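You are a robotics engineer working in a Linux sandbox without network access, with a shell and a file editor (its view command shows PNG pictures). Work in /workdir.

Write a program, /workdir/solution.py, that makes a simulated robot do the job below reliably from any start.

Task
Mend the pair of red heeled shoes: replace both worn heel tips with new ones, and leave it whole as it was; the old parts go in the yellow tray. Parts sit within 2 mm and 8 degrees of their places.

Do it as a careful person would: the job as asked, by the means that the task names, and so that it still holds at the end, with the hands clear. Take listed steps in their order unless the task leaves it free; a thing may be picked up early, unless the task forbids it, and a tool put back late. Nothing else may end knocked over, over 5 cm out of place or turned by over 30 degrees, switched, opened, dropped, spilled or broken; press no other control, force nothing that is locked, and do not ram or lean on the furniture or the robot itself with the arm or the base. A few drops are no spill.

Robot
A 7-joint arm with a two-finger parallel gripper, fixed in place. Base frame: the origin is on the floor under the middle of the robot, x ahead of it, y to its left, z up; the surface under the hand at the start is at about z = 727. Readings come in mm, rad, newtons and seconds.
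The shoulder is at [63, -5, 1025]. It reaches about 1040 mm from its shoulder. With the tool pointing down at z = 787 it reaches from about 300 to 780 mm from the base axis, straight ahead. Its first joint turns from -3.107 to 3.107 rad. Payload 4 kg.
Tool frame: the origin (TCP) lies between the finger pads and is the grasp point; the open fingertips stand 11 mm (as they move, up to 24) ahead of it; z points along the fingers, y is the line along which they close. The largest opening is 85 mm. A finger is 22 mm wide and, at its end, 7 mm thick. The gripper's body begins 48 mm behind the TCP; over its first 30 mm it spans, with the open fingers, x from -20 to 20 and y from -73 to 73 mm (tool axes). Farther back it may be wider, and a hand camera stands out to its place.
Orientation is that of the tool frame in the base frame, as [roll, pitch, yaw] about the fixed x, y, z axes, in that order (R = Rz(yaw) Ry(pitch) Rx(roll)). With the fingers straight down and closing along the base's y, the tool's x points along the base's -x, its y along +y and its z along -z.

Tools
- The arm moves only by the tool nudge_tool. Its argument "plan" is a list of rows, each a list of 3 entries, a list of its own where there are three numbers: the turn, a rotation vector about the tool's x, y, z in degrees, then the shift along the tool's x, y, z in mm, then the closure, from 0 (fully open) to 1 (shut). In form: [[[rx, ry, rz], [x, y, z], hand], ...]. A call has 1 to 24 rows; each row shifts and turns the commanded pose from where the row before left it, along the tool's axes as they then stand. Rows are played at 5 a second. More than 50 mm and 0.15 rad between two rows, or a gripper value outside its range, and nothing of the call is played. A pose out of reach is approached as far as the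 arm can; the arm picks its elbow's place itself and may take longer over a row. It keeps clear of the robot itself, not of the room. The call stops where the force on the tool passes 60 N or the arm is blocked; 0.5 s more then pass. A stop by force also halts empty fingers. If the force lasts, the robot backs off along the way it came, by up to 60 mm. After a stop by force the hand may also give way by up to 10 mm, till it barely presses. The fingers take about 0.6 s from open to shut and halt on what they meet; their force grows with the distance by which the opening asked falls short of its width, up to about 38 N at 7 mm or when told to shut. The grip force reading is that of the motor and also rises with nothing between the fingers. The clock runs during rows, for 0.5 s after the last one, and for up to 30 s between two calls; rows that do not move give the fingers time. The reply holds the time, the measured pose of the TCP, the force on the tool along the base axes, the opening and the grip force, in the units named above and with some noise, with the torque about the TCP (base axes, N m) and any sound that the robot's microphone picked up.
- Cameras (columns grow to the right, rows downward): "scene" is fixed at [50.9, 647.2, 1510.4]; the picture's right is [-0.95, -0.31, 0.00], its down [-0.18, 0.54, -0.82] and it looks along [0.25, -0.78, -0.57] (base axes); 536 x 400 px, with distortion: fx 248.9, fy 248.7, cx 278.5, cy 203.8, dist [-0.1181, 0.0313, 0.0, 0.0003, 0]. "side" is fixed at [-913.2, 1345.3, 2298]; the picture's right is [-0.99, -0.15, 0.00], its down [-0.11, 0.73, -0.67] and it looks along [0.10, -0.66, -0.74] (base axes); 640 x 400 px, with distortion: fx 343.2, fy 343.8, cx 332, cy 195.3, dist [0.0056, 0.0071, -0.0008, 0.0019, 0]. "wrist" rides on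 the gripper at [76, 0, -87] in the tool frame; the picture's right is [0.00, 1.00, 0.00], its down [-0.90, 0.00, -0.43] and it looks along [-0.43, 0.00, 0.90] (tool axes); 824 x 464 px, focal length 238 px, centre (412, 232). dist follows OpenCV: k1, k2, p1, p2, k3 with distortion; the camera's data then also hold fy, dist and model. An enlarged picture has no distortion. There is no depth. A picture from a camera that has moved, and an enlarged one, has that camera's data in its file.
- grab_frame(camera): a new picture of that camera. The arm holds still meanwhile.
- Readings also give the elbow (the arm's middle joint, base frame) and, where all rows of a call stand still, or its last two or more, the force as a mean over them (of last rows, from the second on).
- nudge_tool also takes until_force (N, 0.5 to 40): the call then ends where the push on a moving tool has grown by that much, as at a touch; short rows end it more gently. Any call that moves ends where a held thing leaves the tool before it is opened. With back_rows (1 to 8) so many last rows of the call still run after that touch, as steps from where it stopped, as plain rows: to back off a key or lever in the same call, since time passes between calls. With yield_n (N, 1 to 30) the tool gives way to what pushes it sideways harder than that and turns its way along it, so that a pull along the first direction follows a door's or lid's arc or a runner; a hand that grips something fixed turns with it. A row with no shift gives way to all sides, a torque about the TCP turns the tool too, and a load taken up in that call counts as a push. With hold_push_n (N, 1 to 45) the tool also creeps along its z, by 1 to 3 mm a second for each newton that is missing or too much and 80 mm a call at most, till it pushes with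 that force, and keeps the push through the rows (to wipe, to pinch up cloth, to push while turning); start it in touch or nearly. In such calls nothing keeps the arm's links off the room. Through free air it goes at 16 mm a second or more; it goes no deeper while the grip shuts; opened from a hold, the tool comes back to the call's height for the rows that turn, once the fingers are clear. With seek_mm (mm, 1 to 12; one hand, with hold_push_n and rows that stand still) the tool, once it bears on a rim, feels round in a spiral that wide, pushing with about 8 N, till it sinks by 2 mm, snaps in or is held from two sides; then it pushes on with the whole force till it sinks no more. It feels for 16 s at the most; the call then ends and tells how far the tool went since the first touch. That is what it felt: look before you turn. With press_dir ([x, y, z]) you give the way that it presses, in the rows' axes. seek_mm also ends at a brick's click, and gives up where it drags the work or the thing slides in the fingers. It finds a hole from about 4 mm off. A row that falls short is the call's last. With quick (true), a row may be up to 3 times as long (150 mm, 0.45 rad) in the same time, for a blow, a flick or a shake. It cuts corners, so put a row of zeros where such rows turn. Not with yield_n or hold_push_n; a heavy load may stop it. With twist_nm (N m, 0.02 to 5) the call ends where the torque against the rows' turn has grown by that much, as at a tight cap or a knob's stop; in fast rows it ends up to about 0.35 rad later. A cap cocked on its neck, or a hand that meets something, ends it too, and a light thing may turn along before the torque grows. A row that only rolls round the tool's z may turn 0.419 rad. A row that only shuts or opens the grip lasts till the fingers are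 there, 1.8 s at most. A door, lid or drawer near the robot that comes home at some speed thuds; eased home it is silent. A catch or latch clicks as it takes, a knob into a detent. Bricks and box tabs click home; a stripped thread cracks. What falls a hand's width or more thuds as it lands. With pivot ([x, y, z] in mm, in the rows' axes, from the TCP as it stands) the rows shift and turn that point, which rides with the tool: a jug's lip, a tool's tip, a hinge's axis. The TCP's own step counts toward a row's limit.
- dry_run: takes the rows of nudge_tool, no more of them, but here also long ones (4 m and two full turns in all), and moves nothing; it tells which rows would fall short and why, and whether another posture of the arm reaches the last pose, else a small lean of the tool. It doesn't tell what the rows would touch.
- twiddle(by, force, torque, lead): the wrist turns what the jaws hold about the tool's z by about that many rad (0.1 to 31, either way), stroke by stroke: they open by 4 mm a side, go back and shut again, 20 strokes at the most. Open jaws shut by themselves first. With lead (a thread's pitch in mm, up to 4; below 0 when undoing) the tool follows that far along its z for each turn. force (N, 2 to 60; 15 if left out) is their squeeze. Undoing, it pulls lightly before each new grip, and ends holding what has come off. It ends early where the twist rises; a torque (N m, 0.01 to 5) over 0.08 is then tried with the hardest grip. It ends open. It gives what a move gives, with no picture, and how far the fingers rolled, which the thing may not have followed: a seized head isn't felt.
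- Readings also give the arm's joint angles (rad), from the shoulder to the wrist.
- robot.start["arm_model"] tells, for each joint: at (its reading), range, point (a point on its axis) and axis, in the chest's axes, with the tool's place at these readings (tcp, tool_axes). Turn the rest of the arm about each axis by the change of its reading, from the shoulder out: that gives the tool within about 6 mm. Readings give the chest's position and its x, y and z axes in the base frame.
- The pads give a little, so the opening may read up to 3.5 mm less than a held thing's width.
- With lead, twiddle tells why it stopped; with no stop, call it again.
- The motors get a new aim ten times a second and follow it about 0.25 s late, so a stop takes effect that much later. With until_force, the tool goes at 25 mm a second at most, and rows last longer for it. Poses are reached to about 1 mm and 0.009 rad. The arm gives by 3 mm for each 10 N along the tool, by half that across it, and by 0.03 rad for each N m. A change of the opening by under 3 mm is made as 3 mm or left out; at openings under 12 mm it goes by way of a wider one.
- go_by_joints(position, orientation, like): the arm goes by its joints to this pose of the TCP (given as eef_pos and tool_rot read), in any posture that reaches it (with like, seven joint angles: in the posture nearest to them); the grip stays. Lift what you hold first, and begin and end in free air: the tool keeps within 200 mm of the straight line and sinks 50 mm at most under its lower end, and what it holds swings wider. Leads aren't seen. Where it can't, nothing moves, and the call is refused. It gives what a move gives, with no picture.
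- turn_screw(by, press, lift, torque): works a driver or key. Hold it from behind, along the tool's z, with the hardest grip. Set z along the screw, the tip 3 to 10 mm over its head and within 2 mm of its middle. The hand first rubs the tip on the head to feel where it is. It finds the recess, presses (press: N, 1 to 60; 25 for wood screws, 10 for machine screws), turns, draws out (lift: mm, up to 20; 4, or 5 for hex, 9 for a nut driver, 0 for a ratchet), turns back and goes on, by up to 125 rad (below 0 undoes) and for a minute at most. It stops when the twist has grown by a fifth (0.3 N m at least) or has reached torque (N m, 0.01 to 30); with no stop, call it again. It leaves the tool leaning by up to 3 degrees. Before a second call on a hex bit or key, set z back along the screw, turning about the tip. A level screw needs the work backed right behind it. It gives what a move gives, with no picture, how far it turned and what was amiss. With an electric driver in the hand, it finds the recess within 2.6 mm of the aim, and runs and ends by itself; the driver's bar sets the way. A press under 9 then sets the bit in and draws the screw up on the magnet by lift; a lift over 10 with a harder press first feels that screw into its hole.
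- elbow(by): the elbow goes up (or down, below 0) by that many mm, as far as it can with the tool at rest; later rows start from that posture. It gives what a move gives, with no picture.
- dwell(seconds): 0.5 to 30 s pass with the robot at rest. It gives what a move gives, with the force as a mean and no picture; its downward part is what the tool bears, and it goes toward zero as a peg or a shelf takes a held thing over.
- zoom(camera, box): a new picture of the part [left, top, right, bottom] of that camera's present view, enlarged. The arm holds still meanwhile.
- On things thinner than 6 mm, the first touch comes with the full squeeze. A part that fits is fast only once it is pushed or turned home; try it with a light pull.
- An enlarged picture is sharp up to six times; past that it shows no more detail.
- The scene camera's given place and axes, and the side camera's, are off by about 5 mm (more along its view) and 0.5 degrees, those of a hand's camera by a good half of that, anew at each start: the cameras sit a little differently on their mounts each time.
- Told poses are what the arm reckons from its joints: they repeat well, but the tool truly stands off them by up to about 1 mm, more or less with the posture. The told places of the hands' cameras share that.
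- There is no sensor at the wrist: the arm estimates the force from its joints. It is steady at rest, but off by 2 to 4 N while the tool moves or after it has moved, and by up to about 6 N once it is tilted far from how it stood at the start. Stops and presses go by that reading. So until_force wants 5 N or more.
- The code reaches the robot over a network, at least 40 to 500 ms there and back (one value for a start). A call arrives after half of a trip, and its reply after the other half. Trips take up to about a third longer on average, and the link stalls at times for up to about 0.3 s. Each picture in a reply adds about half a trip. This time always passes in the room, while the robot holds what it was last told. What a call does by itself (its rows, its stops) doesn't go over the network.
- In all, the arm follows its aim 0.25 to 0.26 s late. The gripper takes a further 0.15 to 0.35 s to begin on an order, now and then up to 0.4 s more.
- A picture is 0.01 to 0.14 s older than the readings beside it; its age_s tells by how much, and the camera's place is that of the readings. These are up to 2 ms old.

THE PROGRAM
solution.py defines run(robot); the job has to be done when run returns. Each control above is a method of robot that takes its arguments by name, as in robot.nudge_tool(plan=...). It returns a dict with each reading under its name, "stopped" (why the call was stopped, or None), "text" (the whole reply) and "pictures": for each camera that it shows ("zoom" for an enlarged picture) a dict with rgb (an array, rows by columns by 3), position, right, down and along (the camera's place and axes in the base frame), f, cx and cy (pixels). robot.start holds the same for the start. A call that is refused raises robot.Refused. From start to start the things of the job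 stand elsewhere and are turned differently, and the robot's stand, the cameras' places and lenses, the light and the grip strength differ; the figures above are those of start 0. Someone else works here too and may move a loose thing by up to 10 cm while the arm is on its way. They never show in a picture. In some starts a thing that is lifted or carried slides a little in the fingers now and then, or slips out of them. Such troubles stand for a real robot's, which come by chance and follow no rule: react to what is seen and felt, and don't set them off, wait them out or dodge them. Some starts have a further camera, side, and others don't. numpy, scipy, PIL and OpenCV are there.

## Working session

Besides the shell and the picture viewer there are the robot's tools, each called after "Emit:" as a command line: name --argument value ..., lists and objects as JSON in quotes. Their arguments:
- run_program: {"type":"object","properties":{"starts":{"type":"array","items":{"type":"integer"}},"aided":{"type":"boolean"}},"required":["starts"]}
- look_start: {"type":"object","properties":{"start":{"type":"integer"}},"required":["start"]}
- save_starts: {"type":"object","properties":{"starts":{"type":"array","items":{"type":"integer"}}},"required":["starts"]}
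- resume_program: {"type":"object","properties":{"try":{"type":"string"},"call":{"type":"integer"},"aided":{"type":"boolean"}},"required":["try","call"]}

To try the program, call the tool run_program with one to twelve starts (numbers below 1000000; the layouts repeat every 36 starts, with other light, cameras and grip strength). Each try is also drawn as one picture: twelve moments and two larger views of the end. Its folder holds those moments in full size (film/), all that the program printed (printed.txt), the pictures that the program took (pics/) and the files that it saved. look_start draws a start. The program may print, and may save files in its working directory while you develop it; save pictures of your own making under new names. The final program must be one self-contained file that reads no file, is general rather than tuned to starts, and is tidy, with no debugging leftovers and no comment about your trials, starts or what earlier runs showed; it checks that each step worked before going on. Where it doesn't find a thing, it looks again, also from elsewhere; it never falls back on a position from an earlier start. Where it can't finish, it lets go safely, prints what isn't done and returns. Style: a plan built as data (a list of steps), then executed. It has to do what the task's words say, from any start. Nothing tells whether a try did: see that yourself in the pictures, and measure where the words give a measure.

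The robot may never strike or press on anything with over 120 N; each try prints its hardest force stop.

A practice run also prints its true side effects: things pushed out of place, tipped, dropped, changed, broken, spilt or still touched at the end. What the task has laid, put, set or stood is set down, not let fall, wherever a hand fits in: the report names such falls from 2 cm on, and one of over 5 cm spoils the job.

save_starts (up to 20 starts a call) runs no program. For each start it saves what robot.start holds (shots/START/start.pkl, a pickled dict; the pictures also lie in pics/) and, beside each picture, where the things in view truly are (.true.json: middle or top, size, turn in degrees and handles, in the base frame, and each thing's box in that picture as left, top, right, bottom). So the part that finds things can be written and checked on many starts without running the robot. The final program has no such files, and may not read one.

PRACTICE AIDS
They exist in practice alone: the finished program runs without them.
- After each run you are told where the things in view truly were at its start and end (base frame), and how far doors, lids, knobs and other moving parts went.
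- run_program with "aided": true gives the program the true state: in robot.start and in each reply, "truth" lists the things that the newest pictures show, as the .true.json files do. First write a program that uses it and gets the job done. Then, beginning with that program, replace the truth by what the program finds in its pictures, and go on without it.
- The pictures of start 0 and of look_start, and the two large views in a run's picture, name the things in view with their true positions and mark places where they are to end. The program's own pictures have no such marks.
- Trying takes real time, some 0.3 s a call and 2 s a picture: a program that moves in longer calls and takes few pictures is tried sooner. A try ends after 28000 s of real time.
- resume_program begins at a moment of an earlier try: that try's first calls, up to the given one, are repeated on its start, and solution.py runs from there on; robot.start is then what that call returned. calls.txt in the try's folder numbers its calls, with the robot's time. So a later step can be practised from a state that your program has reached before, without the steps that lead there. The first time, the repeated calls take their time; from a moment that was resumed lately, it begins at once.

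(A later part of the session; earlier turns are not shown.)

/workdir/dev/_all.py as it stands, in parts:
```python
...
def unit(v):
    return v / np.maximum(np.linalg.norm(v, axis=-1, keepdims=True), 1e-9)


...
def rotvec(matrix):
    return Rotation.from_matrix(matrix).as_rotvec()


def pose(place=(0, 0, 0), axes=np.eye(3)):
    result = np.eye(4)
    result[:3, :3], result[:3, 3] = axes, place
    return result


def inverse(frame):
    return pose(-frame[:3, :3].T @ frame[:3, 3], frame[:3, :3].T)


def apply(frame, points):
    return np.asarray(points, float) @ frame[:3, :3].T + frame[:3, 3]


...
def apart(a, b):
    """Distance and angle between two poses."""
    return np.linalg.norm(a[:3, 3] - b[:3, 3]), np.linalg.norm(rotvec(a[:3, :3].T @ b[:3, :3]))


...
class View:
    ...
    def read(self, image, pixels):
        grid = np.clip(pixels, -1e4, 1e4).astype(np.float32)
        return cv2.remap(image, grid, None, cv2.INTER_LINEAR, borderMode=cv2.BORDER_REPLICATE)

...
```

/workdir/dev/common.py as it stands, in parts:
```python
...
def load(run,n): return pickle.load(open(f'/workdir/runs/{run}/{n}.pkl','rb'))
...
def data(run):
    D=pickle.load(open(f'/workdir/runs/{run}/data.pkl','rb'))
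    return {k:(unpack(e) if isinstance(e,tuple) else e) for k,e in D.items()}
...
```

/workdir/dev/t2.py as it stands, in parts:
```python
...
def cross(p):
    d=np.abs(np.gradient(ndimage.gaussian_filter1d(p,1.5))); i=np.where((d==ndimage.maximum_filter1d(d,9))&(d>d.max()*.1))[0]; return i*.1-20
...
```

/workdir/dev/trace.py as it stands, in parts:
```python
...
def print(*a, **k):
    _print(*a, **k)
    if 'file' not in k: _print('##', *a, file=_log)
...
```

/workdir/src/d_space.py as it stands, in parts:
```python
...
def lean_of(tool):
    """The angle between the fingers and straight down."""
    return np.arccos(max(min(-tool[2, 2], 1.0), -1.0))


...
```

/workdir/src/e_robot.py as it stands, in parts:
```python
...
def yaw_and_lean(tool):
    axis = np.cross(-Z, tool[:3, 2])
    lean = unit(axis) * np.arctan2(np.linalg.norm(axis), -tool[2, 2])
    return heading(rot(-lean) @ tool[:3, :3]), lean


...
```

```bash
cd /workdir && W=260 ./lg 051_start102 "fit_new_tip -1" | head -60; cat > dev/v22.py <<'E'
import sys,pickle,glob
exec(open('/workdir/dev/common.py').read())
D=pickle.load(open(f'/workdir/runs/{sys.argv[1]}/data.pkl','rb')); B=inverse(D['bench'])
for c,t,T,q,e,st,h,P in D['states']:
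    if int(sys.argv[2])<=c<=int(sys.argv[3]):
        y,l=yaw_and_lean(B@T)
        print(c,t,len(P),'tool',apply(B,T[:3,3]).round(),'yaw',round(np.degrees(y)),'lean',round(np.degrees(lean_of(T))),'q',np.round(q,2),'elb',apply(B,e).round(),'S'*st,'H'*h)
E
python dev/v22.py 051_start102 125 225
```

```text
112 177.5 fit_new_tip -1
114 179.8 read_heel -1 -> (bare, <[ -0.3 -52.1 149.3] [ 0. -0. -0.]>)
114 179.8 search new 1
117 181.7 find_tip <[-64.4 -90.3 16. ] [-35. 1. 43.]> agree 0.92 tone 3.85
118 181.7 find_tip <[-64.4 -90.2 16.4] [-36. 0. 43.]> agree 0.92 tone 3.84
118 181.7 grasp_for 7.71 41.00 <[-72.9 -81.2 27. ] [-180. 46. 133.]> [ 0. 4.1 15.5] lean 10 yaw 90 0.0s
118 181.7 approach <[-72.9 -81.2 27. ] [-180. 46. 133.]>
122 195.5 find_tip <[-63.8 -90.9 17.4] [-35. 1. 43.]> agree 0.91 tone 4.01
125 200.9 held [-0.9 0.3 15.9] [ 7.9 -7.7 -90. ] w 32.4
125 200.9 way_inland 5 [ -71.9 -224.8 52. ] [ -71.9 -224.8 76. ] [ 60.2 -319.8 76. ]
127 205.5 find_held moved (2.86, 0.01) agree 0.86
127 205.5 held [ 1.6 0.1 17.3] [ 7.7 -8.5 -90. ] w 32.4
127 205.5 insert -1
128 205.5 find_held moved (0.14, 0.00) agree 0.86
128 205.5 held [ 1.7 0.1 17.2] [ 7.6 -8.7 -90.1] w 32.4
130 211.9 UNWIND None 1 [0.06, 1.04, -0.89, 1.11, -2.04, -0.55, -0.44] -> [-0.01, 1.02, -0.79, 1.29, -1.83, -0.18, -0.69] lean 56
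## Trying again: row 1 steps farther than a row can; nothing moved.
132 220.5 fit_new_tip -1
132 220.5 insert -1
133 220.5 find_held moved (2.62, 0.01) agree 0.86
133 220.5 held [ 4.3 0.1 17.5] [ 8. -9.1 -90.3] w 32.4
138 226.5 UNWIND None 5 [0.02, 1.2, -1.63, 1.35, -1.61, -1.46, 3.06] -> [-0.42, 1.26, -1.5, 1.76, -1.56, -0.54, 3.06] lean 54
139 227.5 ELBOW 189.24685642685654 [-0.419, 1.241, -1.482, 1.761, -1.573, -0.515, 3.065]
139 227.5 stretch
## Trying again: the arm did not get through (out of reach).
144 236.9 fit_new_tip -1
144 236.9 insert -1
145 236.9 find_held moved (0.68, 0.01) agree 0.85
145 236.9 held [ 4.7 0.1 17. ] [ 7.9 -9.5 -90.3] w 32.4
153 244.3 UNWIND None 8 [-0.22, 1.51, -2.48, 2.07, -1.52, -1.79, 3.06] -> [-0.22, 1.55, -2.52, 2.1, -1.51, -1.8, 3.05] lean 46
154 245.4 ELBOW 391.9257822091497 [-0.246, 1.531, -2.484, 2.094, -1.522, -1.747, 3.054]
154 245.4 stretch
## Trying again: the arm did not get through (out of reach).
159 251.5 fit_new_tip -1
159 251.5 insert -1
160 251.5 find_held moved (0.09, 0.00) agree 0.86
160 251.5 held [ 4.8 0.1 16.9] [ 7.8 -9.7 -90.4] w 32.4
168 258.8 UNWIND None 8 [-0.06, 1.52, -2.68, 2.09, -1.56, -2.05, 3.06] -> [-0.07, 1.59, -2.77, 2.13, -1.57, -2.05, 3.06] lean 46
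## Trying again: 410.54366366682723 is not a number from -400 to 400.
168 258.8 fit_new_tip -1
168 258.8 insert -1
169 258.8 find_held moved (0.14, 0.00) agree 0.83
169 258.8 held [ 4.8 0.1 16.8] [ 7.9 -9.7 -90.4] w 32.4
177 266.4 UNWIND None 8 [-0.07, 1.59, -2.77, 2.13, -1.57, -2.05, 3.06] -> [-0.07, 1.66, -2.85, 2.16, -1.6, -2.04, 3.06] lean 50
## Trying again: 439.2421692704204 is not a number from -400 to 400.
177 266.4 fit_new_tip -1
177 266.4 insert -1
178 266.4 find_held moved (0.10, 0.00) agree 0.84
178 266.4 held [ 4.8 0.1 16.9] [ 7.7 -9.8 -90.4] w 32.4
186 273.9 UNWIND None 8 [-0.07, 1.66, -2.85, 2.16, -1.6, -2.04, 3.06] -> [-0.06, 1.72, -2.94, 2.19, -1.61, -2.04, 3.06] lean 54
## Trying again: 466.18460986092055 is not a number from -400 to 400.
186 273.9 fit_new_tip -1
186 273.9 insert -1
187 273.9 find_held moved (0.37, 0.01) agree 0.83
187 273.9 held [ 4.6 0.1 17.2] [ 7.6 -9.4 -90.4] w 32.4
## Trying again: 466.18460986092055 is not a number from -400 to 400.
187 273.9 fit_new_tip -1
187 273.9 insert -1
188 273.9 find_held moved (0.14, 0.00) agree 0.84
188 273.9 held [ 4.5 0.1 17.3] [ 7.5 -9.3 -90.4] w 32.4
125 200.9 3 tool [-72. -82.  28.] yaw 133 lean 45 q [ 0.72  0.92  0.39  2.23 -2.71  0.85 -0.4 ] elb [-150.  138.  547.]  
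126 205.5 14 tool [  60. -319.   77.] yaw 133 lean 45 q [ 0.15  1.16 -0.6   1.19 -1.84 -0.25 -0.74] elb [-304.   -5.  466.]  H
129 210.0 11 tool [  61. -318.  213.] yaw 133 lean 45 q [ 0.06  1.04 -0.89  1.11 -2.04 -0.55 -0.44] elb [-342.   11.  510.]  H
130 211.9 2 tool [  60. -319.  215.] yaw 135 lean 56 q [-0.01  1.02 -0.79  1.29 -1.83 -0.18 -0.69] elb [-366.   13.  519.]  H
131 217.3 24 tool [  32. -190.  215.] yaw -74 lean 32 q [-0.03  1.01 -1.23  1.36 -1.84 -0.95  1.99] elb [-377.   16.  525.]  H
132 220.5 24 tool [  19. -134.  215.] yaw -8 lean 22 q [ 0.02  1.2  -1.63  1.35 -1.61 -1.46  3.06] elb [-358.  -20.  454.]  H
134 222.2 2 tool [  19. -134.  215.] yaw -6 lean 31 q [-0.13  1.25 -1.7   1.52 -1.56 -1.27  3.04] elb [-417.  -30.  431.]  H
135 223.4 2 tool [  18. -135.  215.] yaw -4 lean 41 q [-0.26  1.36 -1.77  1.66 -1.48 -1.11  3.04] elb [-470.  -35.  389.]  H
136 224.6 2 tool [  19. -134.  215.] yaw -3 lean 48 q [-0.36  1.3  -1.62  1.72 -1.54 -0.79  3.06] elb [-508.  -20.  413.]  H
137 225.6 2 tool [  17. -136.  215.] yaw -3 lean 51 q [-0.39  1.26 -1.54  1.74 -1.56 -0.64  3.06] elb [-517.  -11.  430.]  H
138 226.5 2 tool [  17. -136.  215.] yaw -2 lean 54 q [-0.42  1.26 -1.5   1.76 -1.56 -0.54  3.06] elb [-528.   -7.  430.]  H
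139 227.5 0 tool [  17. -136.  215.] yaw -2 lean 54 q [-0.42  1.24 -1.48  1.76 -1.57 -0.52  3.06] elb [-526.   -5.  437.]  H
140 231.3 16 tool [-116.  109.  341.] yaw -2 lean 54 q [-1.02  0.91 -2.17  2.36 -1.88 -0.62  2.75] elb [-664.  178.  557.]  H
141 232.8 3 tool [-95.  31. 341.] yaw -3 lean 54 q [-0.86  0.99 -1.98  2.18 -1.86 -0.66  2.92] elb [-644.  124.  530.]  H
142 235.2 20 tool [-78.  16. 317.] yaw 15 lean 44 q [-0.22  1.51 -2.49  2.07 -1.52 -1.79  3.06] elb [-457.  -47.  325.]  H
143 236.0 16 tool [-78.  16. 316.] yaw 15 lean 44 q [-0.22  1.5  -2.48  2.06 -1.52 -1.79  3.06] elb [-457.  -47.  327.]  H
144 236.9 16 tool [-78.  16. 315.] yaw 15 lean 44 q [-0.22  1.51 -2.48  2.07 -1.52 -1.79  3.06] elb [-457.  -47.  326.]  H
146 238.3 2 tool [-78.  16. 315.] yaw 15 lean 44 q [-0.2   1.52 -2.51  2.07 -1.51 -1.83  3.06] elb [-448.  -49.  320.]  H
147 239.1 2 tool [-78.  17. 315.] yaw 15 lean 44 q [-0.2   1.52 -2.51  2.08 -1.51 -1.82  3.05] elb [-449.  -49.  318.]  H
148 240.0 2 tool [-78.  17. 315.] yaw 15 lean 44 q [-0.2   1.52 -2.51  2.08 -1.51 -1.82  3.05] elb [-449.  -49.  318.]  H
149 240.9 2 tool [-78.  17. 314.] yaw 15 lean 45 q [-0.17  1.56 -2.55  2.08 -1.49 -1.86  3.06] elb [-439.  -50.  304.]  H
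150 241.7 2 tool [-78.  18. 313.] yaw 15 lean 45 q [-0.21  1.54 -2.51  2.09 -1.51 -1.81  3.06] elb [-454.  -49.  312.]  H
151 242.6 2 tool [-78.  18. 313.] yaw 15 lean 46 q [-0.21  1.54 -2.51  2.09 -1.51 -1.8   3.06] elb [-455.  -49.  310.]  H
152 243.4 2 tool [-78.  18. 313.] yaw 15 lean 46 q [-0.21  1.54 -2.51  2.09 -1.51 -1.8   3.06] elb [-455.  -49.  310.]  H
153 244.3 2 tool [-78.  19. 313.] yaw 14 lean 46 q [-0.22  1.55 -2.52  2.1  -1.51 -1.8   3.05] elb [-456.  -48.  307.]  H
154 245.4 0 tool [-78.  19. 313.] yaw 14 lean 46 q [-0.25  1.53 -2.48  2.09 -1.52 -1.75  3.05] elb [-468.  -46.  315.]  H
155 247.2 6 tool [-117.  109.  339.] yaw 15 lean 46 q [-0.33  1.32 -2.57  2.26 -1.77 -1.68  2.78] elb [-502.  -25.  402.]  H
156 248.4 2 tool [-96.  52. 340.] yaw 15 lean 46 q [-0.31  1.41 -2.51  2.13 -1.65 -1.69  2.97] elb [-494.  -35.  365.]  H
157 249.8 17 tool [-89.  45. 330.] yaw 20 lean 43 q [-0.1   1.5  -2.64  2.09 -1.57 -1.98  3.06] elb [-410.  -51.  326.]  H
158 250.6 15 tool [-89.  45. 330.] yaw 21 lean 43 q [-0.06  1.52 -2.68  2.09 -1.56 -2.05  3.06] elb [-392.  -52.  318.]  H
159 251.5 15 tool [-89.  45. 330.] yaw 21 lean 43 q [-0.06  1.52 -2.68  2.09 -1.56 -2.05  3.06] elb [-392.  -52.  318.]  H
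161 252.8 2 tool [-90.  45. 330.] yaw 21 lean 43 q [-0.07  1.53 -2.69  2.09 -1.56 -2.04  3.06] elb [-395.  -52.  315.]  H
162 253.7 2 tool [-91.  46. 329.] yaw 21 lean 43 q [-0.06  1.54 -2.7   2.1  -1.56 -2.05  3.06] elb [-392.  -53.  311.]  H
163 254.6 2 tool [-92.  47. 330.] yaw 20 lean 44 q [-0.07  1.54 -2.71  2.11 -1.56 -2.05  3.05] elb [-394.  -52.  309.]  H
164 255.4 2 tool [-93.  47. 329.] yaw 21 lean 44 q [-0.07  1.55 -2.72  2.1  -1.57 -2.04  3.06] elb [-397.  -53.  305.]  H
165 256.2 2 tool [-94.  48. 329.] yaw 20 lean 45 q [-0.06  1.56 -2.74  2.11 -1.57 -2.05  3.06] elb [-394.  -53.  300.]  H
166 257.1 2 tool [-95.  49. 329.] yaw 21 lean 45 q [-0.07  1.57 -2.74  2.11 -1.58 -2.04  3.06] elb [-397.  -53.  296.]  H
167 258.0 2 tool [-96.  49. 329.] yaw 20 lean 46 q [-0.08  1.58 -2.75  2.12 -1.58 -2.04  3.06] elb [-399.  -53.  294.]  H
168 258.8 2 tool [-96.  50. 329.] yaw 20 lean 46 q [-0.07  1.59 -2.77  2.13 -1.57 -2.05  3.06] elb [-395.  -53.  290.]  H
170 260.2 2 tool [-97.  51. 329.] yaw 21 lean 46 q [-0.07  1.6  -2.78  2.13 -1.58 -2.04  3.06] elb [-397.  -52.  286.]  H
171 261.1 2 tool [-98.  52. 329.] yaw 20 lean 47 q [-0.07  1.61 -2.79  2.13 -1.58 -2.05  3.06] elb [-395.  -52.  282.]  H
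172 262.0 2 tool [-99.  52. 329.] yaw 20 lean 48 q [-0.07  1.61 -2.8   2.14 -1.58 -2.04  3.06] elb [-398.  -52.  278.]  H
173 262.8 2 tool [-99.  53. 329.] yaw 21 lean 48 q [-0.07  1.63 -2.82  2.14 -1.58 -2.05  3.07] elb [-395.  -52.  274.]  H
174 263.7 2 tool [-100.   54.  328.] yaw 20 lean 48 q [-0.07  1.63 -2.82  2.15 -1.59 -2.04  3.06] elb [-397.  -53.  271.]  H
175 264.6 2 tool [-101.   54.  328.] yaw 20 lean 49 q [-0.08  1.64 -2.83  2.15 -1.59 -2.04  3.06] elb [-398.  -52.  268.]  H
176 265.6 2 tool [-102.   55.  328.] yaw 20 lean 49 q [-0.07  1.65 -2.84  2.16 -1.59 -2.05  3.05] elb [-395.  -52.  265.]  H
177 266.4 2 tool [-103.   56.  328.] yaw 20 lean 50 q [-0.07  1.66 -2.85  2.16 -1.6  -2.04  3.06] elb [-397.  -52.  261.]  H
179 267.8 2 tool [-103.   57.  328.] yaw 20 lean 50 q [-0.06  1.66 -2.87  2.16 -1.6  -2.05  3.06] elb [-393.  -51.  258.]  H
180 268.7 2 tool [-103.   57.  328.] yaw 20 lean 51 q [-0.07  1.67 -2.88  2.17 -1.6  -2.04  3.06] elb [-395.  -51.  254.]  H
181 269.6 2 tool [-104.   59.  328.] yaw 20 lean 52 q [-0.06  1.68 -2.89  2.17 -1.6  -2.05  3.06] elb [-394.  -50.  249.]  H
182 270.4 2 tool [-105.   60.  328.] yaw 20 lean 52 q [-0.07  1.69 -2.9   2.18 -1.6  -2.04  3.06] elb [-395.  -50.  247.]  H
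183 271.3 2 tool [-106.   60.  328.] yaw 20 lean 52 q [-0.06  1.7  -2.92  2.18 -1.6  -2.05  3.05] elb [-392.  -50.  243.]  H
184 272.2 2 tool [-106.   60.  328.] yaw 20 lean 53 q [-0.06  1.7  -2.92  2.18 -1.61 -2.05  3.07] elb [-394.  -49.  240.]  H
185 273.1 2 tool [-107.   62.  328.] yaw 20 lean 54 q [-0.06  1.71 -2.94  2.19 -1.61 -2.05  3.06] elb [-390.  -49.  236.]  H
186 273.9 2 tool [-107.   62.  328.] yaw 20 lean 54 q [-0.06  1.72 -2.94  2.19 -1.61 -2.04  3.06] elb [-393.  -48.  233.]  H
189 279.8 24 tool [-107.   65.  326.] yaw 8 lean 5 q [ 0.03  1.05 -1.96  1.45 -2.08 -2.06  3.06] elb [-360.    7.  508.]  H
190 284.7 19 tool [ -2. 238.  75.] yaw 7 lean 11 q [ 0.49  1.31 -1.49  1.73 -1.94 -1.6   2.52] elb [-175.   28.  409.]  H
192 285.9 1 tool [ -2. 239.  63.] yaw 7 lean 11 q [ 0.5   1.33 -1.48  1.74 -1.92 -1.58  2.52] elb [-171.   27.  402.]  H
193 287.6 5 tool [ -1. 239.  39.] yaw 7 lean 10 q [ 0.5   1.37 -1.45  1.75 -1.87 -1.56  2.5 ] elb [-168.   25.  385.]  H
194 289.3 3 tool [ -1. 239.  39.] yaw 7 lean 11 q [ 0.5   1.37 -1.45  1.75 -1.87 -1.56  2.51] elb [-169.   25.  384.]  
195 292.3 11 tool [ -1. 238. 215.] yaw 7 lean 10 q [ 0.49  1.1  -1.65  1.57 -2.14 -1.8   2.61] elb [-196.   53.  490.]  
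196 294.1 2 tool [ -0. 238. 214.] yaw 6 lean 6 q [ 0.34  1.15 -1.77  1.68 -2.12 -1.66  2.61] elb [-242.   19.  473.]  
197 295.1 2 tool [ -1. 239. 215.] yaw 6 lean 15 q [ 0.19  1.22 -1.87  1.79 -2.1  -1.52  2.61] elb [-292.  -11.  447.]  
198 296.2 2 tool [ -1. 239. 214.] yaw 5 lean 26 q [ 0.06  1.32 -1.95  1.9  -2.06 -1.38  2.63] elb [-342.  -34.  405.]  
199 297.2 2 tool [ -1. 238. 215.] yaw 4 lean 38 q [-0.05  1.46 -2.01  1.99 -2.   -1.27  2.66] elb [-386.  -49.  348.]  
200 298.3 2 tool [ -1. 239. 215.] yaw 3 lean 49 q [-0.15  1.61 -2.03  2.08 -1.95 -1.16  2.7 ] elb [-426.  -51.  286.]  
201 299.4 2 tool [ -0. 238. 215.] yaw 2 lean 60 q [-0.23  1.78 -2.03  2.15 -1.89 -1.05  2.76] elb [-460.  -39.  214.]  
```

```bash
cd /workdir && cat > dev/v23.py <<'E'
import sys,pickle,glob
exec(open('/workdir/dev/common.py').read())
class Kin:
    def __init__(s,start):
        m=start['arm_model']; s.at=np.array(m['at']); s.range=np.array(m['range']); C=np.array(start['chest axes']).T; c=np.array(start['chest position'])
        s.pt=np.array(m['point'])@C.T+c; s.ax=unit(np.array(m['axis'])@C.T)
        s.tool=pose(start['eef_pos'],Rotation.from_euler('xyz',start['tool_rot']).as_matrix())
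    def fk(s,q):
        T=np.eye(4); P=[];A=[]
        R=Rotation.from_rotvec(s.ax*(q-s.at)[:,None]).as_matrix()
        for p,a,r in zip(s.pt,s.ax,R):
            P.append(T[:3,:3]@p+T[:3,3]); A.append(T[:3,:3]@a); T=T@pose(p-r@p,r)
        return T@s.tool,np.array(P),np.array(A)
    def jac(s,q):
        T,P,A=s.fk(q); return T,np.vstack([np.cross(A,T[:3,3]-P).T/1000,A.T])
    def step(s,q,goal,W=np.ones(7),lam=1e-4,it=3):
        for _ in range(it):
            T,J=s.jac(q); e=np.r_[(goal[:3,3]-T[:3,3])/1000,rotvec(goal[:3,:3]@T[:3,:3].T)]
            q=q+W*(J.T@np.linalg.solve((J*W)@J.T+lam*np.eye(6),e))
        return q
def calls(pat):
    for r in sorted(glob.glob(f'/workdir/runs/{pat}')):
        D=pickle.load(open(r+'/data.pkl','rb')); K=Kin(D['start']); S=D['states']
        for a,b in zip(S,S[1:]):
            yield r,K,D,a,b
if __name__=='__main__':
    E=[];F=[]
    for r,K,D,a,b in calls('05[01]_*'):
        F.append(apart(K.fk(np.array(b[3]))[0],b[2]))
        if b[7] and not b[5] and apart(b[7][-1],b[2])[0]<3 and apart(b[7][-1],b[2])[1]<.03:
            q=np.array(a[3])
            for p in b[7]: q=K.step(q,p)
            d=np.array(b[3])-a[3]
            E.append((np.abs(q-b[3]).max(),np.abs(d).max(),r[-8:],b[0],len(b[7]),np.array(a[3]),d,q-a[3]))
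    print(K.range, np.max(F,0))
    e=np.array([x[0] for x in E]); print(len(e),np.percentile(e,[50,75,90,99,100]))
    for x in sorted(E,key=lambda x:-x[0])[:25]+E[:30]: print(*[np.round(v,2) if not isinstance(v,str) else v for v in x])
E
python dev/v23.py
```

```text
[[-3.05  3.05]
 [-2.2   2.2 ]
 [-3.05  3.05]
 [ 0.03  2.53]
 [-3.05  3.05]
 [-2.04  2.04]
 [-3.05  3.05]] [1.84 0.01]
1025 [0.01 0.01 0.02 0.55 1.29]
1.29 1.83 _start94 190 18 [ 0.36  0.94 -1.1   1.76  1.34  1.46  0.73] [ 0.73 -0.25  1.78 -0.14 -1.83 -0.45 -1.71] [-0.06 -0.22  0.49 -0.18 -0.88 -0.46 -2.52]
1.26 4.25 _start94 87 21 [ 0.12  1.19  0.73  0.95 -1.2   0.95 -2.01] [-0.33  0.15 -1.58 -0.43  2.1   0.24  4.25] [-0.09  0.06 -0.38 -0.4   0.83  0.16  4.61]
1.14 1.72 _start99 104 12 [ 0.32  1.06 -0.58  0.92  0.5   1.52  0.12] [ 0.71 -0.02  1.72  0.41 -1.44 -0.19 -1.61] [ 0.19 -0.25  0.57  0.38 -0.5  -0.49 -2.22]
0.97 3.07 _start93 121 14 [ 0.51  1.31  0.86  0.62 -0.68  1.51 -2.15] [-0.52 -0.12 -1.68  0.21  1.45 -0.16  3.07] [-0.21 -0.24 -0.71  0.24  0.54 -0.29  3.48]
0.86 1.31 _start96 101 10 [ 0.48  1.08 -0.7   1.26  1.11  0.94  1.78] [ 0.29  0.02  0.91 -0.51 -1.31  0.37 -0.71] [ 0.05  0.09  0.05 -0.53 -0.51  0.44 -1.03]
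0.83 2.56 start104 84 19 [ 1.32  0.7   0.44  1.63 -0.89  0.76 -1.82] [-0.56  0.39 -1.54 -0.48  1.82  0.64  2.56] [-0.26  0.16 -0.7  -0.46  1.11  0.39  2.96]
0.72 1.02 _start92 101 8 [ 0.06  1.18 -1.07  1.24  1.28  1.23  1.67] [ 0.25 -0.14  0.79 -0.32 -1.02 -0.01 -0.63] [ 0.04  0.02  0.07 -0.34 -0.36  0.17 -0.91]
0.68 2.24 start100 105 20 [ 1.17  0.68 -0.42  1.82  1.06  0.93  0.96] [ 0.54  0.16  1.43 -0.2  -1.83  0.19 -2.24] [ 0.18 -0.01  0.75 -0.22 -1.32 -0.01 -2.66]
0.64 2.0 _start97 80 12 [-0.57  1.    0.32  1.06 -0.58  1.06 -1.77] [-0.24  0.18 -1.01 -0.28  1.23  0.28  2.  ] [-0.05  0.09 -0.37 -0.27  0.63  0.2   2.25]
0.58 0.79 _start94 142 8 [ 1.58  0.38  0.47  2.21  1.21  0.59 -2.26] [-0.5   0.43 -0.64  0.06  0.64  0.29 -0.79] [-0.08  0.45 -0.06  0.08  0.78 -0.1  -1.02]
0.55 1.98 _start92 2 24 [-0.78  0.51 -1.32  1.52  0.49  1.49  2.6 ] [ 0.14 -0.74  0.75  0.39 -0.72 -0.42 -1.98] [-0.42 -0.87  0.45  0.38 -0.96 -0.31 -1.68]
0.54 3.19 start103 80 15 [ 1.07  0.95 -0.38  1.2   0.36  1.06  1.76] [ 0.64  0.15  1.48  0.02 -1.32  0.29 -3.19] [ 0.44 -0.02  0.94  0.01 -0.85  0.08 -3.44]
0.54 1.3 start101 107 12 [ 0.32  0.89  0.05  1.47 -0.51  0.57 -2.03] [-0.2   0.26 -0.78 -0.42  1.23  0.6   1.3 ] [ 0.    0.15 -0.24 -0.41  0.69  0.49  1.59]
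0.52 2.47 _start96 78 12 [ 0.79  1.14  0.28  0.78 -0.27  1.24 -1.77] [-0.3   0.05 -1.04 -0.06  0.99  0.16  2.47] [-0.16 -0.03 -0.52 -0.05  0.49  0.07  2.66]
0.46 1.02 start100 81 7 [ 1.31  0.76  0.28  1.64 -0.27  0.78  0.42] [-0.55  0.07 -0.92 -0.04  0.87  0.13  1.02] [-0.28 -0.03 -0.46 -0.02  0.44  0.03  1.36]
0.44 2.24 _start94 141 12 [ 0.99  0.33  0.14  1.88  0.26  0.75 -0.03] [ 0.59  0.04  0.33  0.33  0.95 -0.16 -2.24] [ 0.9   0.13  0.77  0.34  0.71 -0.36 -2.  ]
0.29 2.23 start101 82 11 [ 0.29  1.05 -0.27  1.06  0.27  1.07 -1.51] [-0.26  0.17 -0.83 -0.05  0.74  0.33  2.23] [-0.19  0.06 -0.54 -0.04  0.48  0.2   2.34]
0.2 0.34 _start92 3 3 [-0.64 -0.23 -0.57  1.92 -0.22  1.07  0.62] [ 0.13 -0.04  0.12  0.04 -0.   -0.03 -0.34] [-0.07 -0.07 -0.01  0.04 -0.08 -0.01 -0.25]
0.19 0.3 _start93 78 3 [ 0.57  1.2   0.96  1.02 -1.    1.27 -1.8 ] [-0.06 -0.02 -0.22 -0.11  0.3  -0.01  0.24] [-0.01  0.02 -0.02 -0.11  0.11  0.05  0.32]
0.19 0.18 _start94 145 5 [ 0.97  0.87 -0.32  2.26  1.87  1.   -3.05] [-0.13  0.13 -0.18 -0.02  0.05  0.18  0.  ] [ 0.01  0.08  0.01 -0.01  0.06  0.03 -0.07]
0.18 3.06 start103 120 15 [ 1.11  0.86  0.08  1.59 -0.82  0.61  1.66] [ 0.64  0.32  1.16 -0.37 -0.25  0.81 -3.06] [ 0.59  0.24  0.98 -0.37 -0.1   0.71 -3.12]
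0.17 0.75 _start99 81 7 [-0.36  0.78  0.31  1.56 -0.53  0.78 -1.87] [-0.14  0.05 -0.36 -0.17  0.57  0.14  0.75] [-0.05  0.05 -0.2  -0.16  0.42  0.14  0.85]
0.17 1.21 start100 125 7 [ 1.42  0.83  0.46  1.66 -0.49  0.77  0.78] [ 0.29  0.19  0.55  0.02 -0.5   0.27 -1.21] [ 0.21  0.11  0.39  0.01 -0.36  0.17 -1.31]
0.16 3.01 _start92 79 13 [ 0.43  1.08 -0.08  0.84  0.15  1.27 -2.22] [-0.31  0.09 -0.85  0.06  0.7   0.1   3.01] [-0.27  0.05 -0.69  0.06  0.56  0.05  3.07]
0.15 0.15 _start94 144 2 [ 1.08  0.8  -0.17  2.27  1.85  0.88 -3.05] [-0.11  0.06 -0.15 -0.01  0.02  0.12  0.01] [-0.    0.04  0.   -0.    0.04  0.01 -0.05]
0.0 0.0 _start92 1 3 [-0.78  0.51 -1.32  1.52  0.49  1.49  2.6 ] [0. 0. 0. 0. 0. 0. 0.] [ 0.  0.  0. -0.  0. -0. -0.]
0.55 1.98 _start92 2 24 [-0.78  0.51 -1.32  1.52  0.49  1.49  2.6 ] [ 0.14 -0.74  0.75  0.39 -0.72 -0.42 -1.98] [-0.42 -0.87  0.45  0.38 -0.96 -0.31 -1.68]
0.2 0.34 _start92 3 3 [-0.64 -0.23 -0.57  1.92 -0.22  1.07  0.62] [ 0.13 -0.04  0.12  0.04 -0.   -0.03 -0.34] [-0.07 -0.07 -0.01  0.04 -0.08 -0.01 -0.25]
0.06 0.8 _start92 7 6 [-0.51 -0.27 -0.45  1.96 -0.23  1.04  0.27] [ 0.27  0.8  -0.12 -0.62  0.51  0.31 -0.57] [ 0.24  0.81 -0.18 -0.62  0.55  0.32 -0.6 ]
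0.01 0.17 _start92 10 3 [-0.24  0.53 -0.57  1.34  0.28  1.35 -0.3 ] [ 0.13  0.07  0.03  0.1   0.04 -0.17 -0.15] [ 0.13  0.07  0.02  0.1   0.04 -0.16 -0.16]
0.01 0.26 _start92 13 4 [-0.1   0.6  -0.54  1.44  0.32  1.19 -0.45] [-0.26 -0.02 -0.01  0.03 -0.   -0.02  0.24] [-0.25 -0.02  0.    0.03 -0.01 -0.01  0.24]
0.02 0.58 _start92 16 8 [-0.36  0.58 -0.55  1.48  0.31  1.17 -0.21] [ 0.58  0.21  0.06 -0.4   0.04  0.18 -0.42] [ 0.57  0.21  0.04 -0.39  0.05  0.19 -0.43]
0.01 0.5 _start92 19 4 [ 0.22  0.78 -0.49  1.08  0.35  1.35 -0.63] [-0.21 -0.27 -0.07  0.5  -0.06 -0.23  0.02] [-0.2  -0.27 -0.06  0.5  -0.06 -0.23  0.03]
0.02 0.33 _start92 21 4 [ 0.01  0.52 -0.56  1.58  0.3   1.12 -0.61] [-0.33 -0.13 -0.03  0.2  -0.05 -0.08  0.28] [-0.32 -0.13 -0.01  0.2  -0.06 -0.08  0.29]
0.01 0.12 _start92 24 2 [-0.32  0.38 -0.59  1.78  0.24  1.04 -0.32] [-0.09  0.03  0.03 -0.04  0.    0.01  0.12] [-0.09  0.02  0.02 -0.04  0.01  0.01  0.11]
0.01 0.35 _start92 26 5 [-0.41  0.41 -0.56  1.74  0.24  1.06 -0.21] [-0.18  0.21  0.06 -0.35  0.07  0.16  0.3 ] [-0.18  0.21  0.06 -0.35  0.06  0.15  0.3 ]
0.01 0.5 _start92 28 8 [-0.58  0.62 -0.5   1.39  0.31  1.21  0.09] [ 0.5   0.02  0.01 -0.03  0.04 -0.07 -0.5 ] [ 0.5   0.02  0.   -0.03  0.04 -0.07 -0.51]
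0.01 0.03 _start92 29 4 [-0.08  0.64 -0.49  1.36  0.35  1.14 -0.41] [ 0.01  0.01  0.01  0.02  0.01 -0.03 -0.01] [-0.    0.01  0.    0.02  0.   -0.04 -0.01]
0.01 0.04 _start92 30 2 [-0.08  0.65 -0.49  1.38  0.35  1.11 -0.42] [-0.    0.01  0.    0.03  0.   -0.04 -0.  ] [-0.    0.01  0.    0.02  0.   -0.03 -0.01]
0.01 0.06 _start92 31 5 [-0.08  0.66 -0.48  1.41  0.36  1.07 -0.43] [ 0.01  0.03  0.01  0.04  0.01 -0.06 -0.01] [ 0.01  0.03  0.01  0.03  0.02 -0.05 -0.02]
0.01 0.01 _start92 32 3 [-0.08  0.69 -0.47  1.45  0.37  1.   -0.44] [ 0.   -0.    0.    0.   -0.    0.   -0.01] [ 0.    0.    0.   -0.   -0.    0.01 -0.  ]
0.0 0.04 _start92 33 4 [-0.07  0.68 -0.47  1.45  0.37  1.   -0.44] [-0.   -0.02 -0.   -0.03 -0.01  0.04  0.01] [-0.   -0.02 -0.01 -0.03 -0.01  0.04  0.01]
0.01 0.44 _start92 34 12 [-0.08  0.67 -0.47  1.42  0.35  1.05 -0.43] [-0.42  0.21  0.05 -0.04  0.04 -0.07  0.44] [-0.42  0.21  0.05 -0.05  0.04 -0.07  0.45]
0.0 0.02 _start92 37 1 [-0.49  0.87 -0.42  1.38  0.39  0.97  0.01] [ 0.    0.02  0.01  0.    0.01 -0.02  0.  ] [-0.    0.02  0.    0.    0.01 -0.02  0.  ]
0.01 0.06 _start92 38 5 [-0.49  0.89 -0.42  1.38  0.4   0.96  0.01] [ 0.    0.04  0.01  0.02  0.01 -0.06 -0.  ] [ 0.01  0.04  0.01  0.01  0.01 -0.05 -0.01]
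0.0 0.0 _start92 39 3 [-0.49  0.93 -0.4   1.4   0.41  0.9   0.01] [0. 0. 0. 0. 0. 0. 0.] [ 0. -0.  0. -0.  0.  0. -0.]
0.0 0.4 _start92 40 11 [-0.49  0.93 -0.4   1.4   0.41  0.9   0.01] [-0.02 -0.21 -0.07 -0.2  -0.09  0.4   0.08] [-0.02 -0.21 -0.07 -0.2  -0.09  0.4   0.08]
0.02 0.19 _start92 41 2 [-0.51  0.72 -0.48  1.2   0.31  1.3   0.09] [-0.08 -0.1  -0.04  0.19 -0.01 -0.09 -0.  ] [-0.07 -0.1  -0.02  0.19 -0.01 -0.09  0.  ]
0.01 0.32 _start92 44 5 [-0.6   0.62 -0.51  1.39  0.31  1.21  0.09] [ 0.3   0.01 -0.   -0.    0.04 -0.08 -0.32] [ 0.3   0.    0.   -0.    0.02 -0.09 -0.31]
0.0 0.03 _start92 45 4 [-0.3   0.63 -0.52  1.39  0.34  1.13 -0.23] [-0.    0.01  0.    0.02  0.   -0.03  0.01] [-0.    0.01  0.    0.02  0.   -0.04  0.  ]
0.0 0.03 _start92 46 2 [-0.3   0.64 -0.51  1.41  0.35  1.09 -0.22] [ 0.    0.01  0.01  0.02  0.01 -0.03 -0.01] [ 0.    0.01  0.01  0.02  0.01 -0.03 -0.01]
0.01 0.07 _start92 47 5 [-0.3   0.65 -0.51  1.43  0.35  1.06 -0.23] [ 0.    0.02  0.01  0.04  0.01 -0.07 -0.01] [ 0.    0.03  0.01  0.04  0.01 -0.06 -0.02]
0.0 0.0 _start92 48 3 [-0.3   0.68 -0.49  1.47  0.36  1.   -0.24] [0. 0. 0. 0. 0. 0. 0.] [ 0.  0.  0. -0.  0.  0. -0.]
0.0 0.07 _start92 50 3 [-0.3   0.67 -0.49  1.46  0.36  1.   -0.24] [-0.   -0.03 -0.01 -0.04 -0.02  0.07  0.01] [-0.   -0.03 -0.01 -0.04 -0.01  0.07  0.01]
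0.01 0.35 _start92 51 9 [-0.3   0.64 -0.5   1.42  0.34  1.07 -0.22] [-0.13  0.35  0.08 -0.32  0.05  0.05  0.26] [-0.13  0.35  0.07 -0.32  0.06  0.05  0.26]
```

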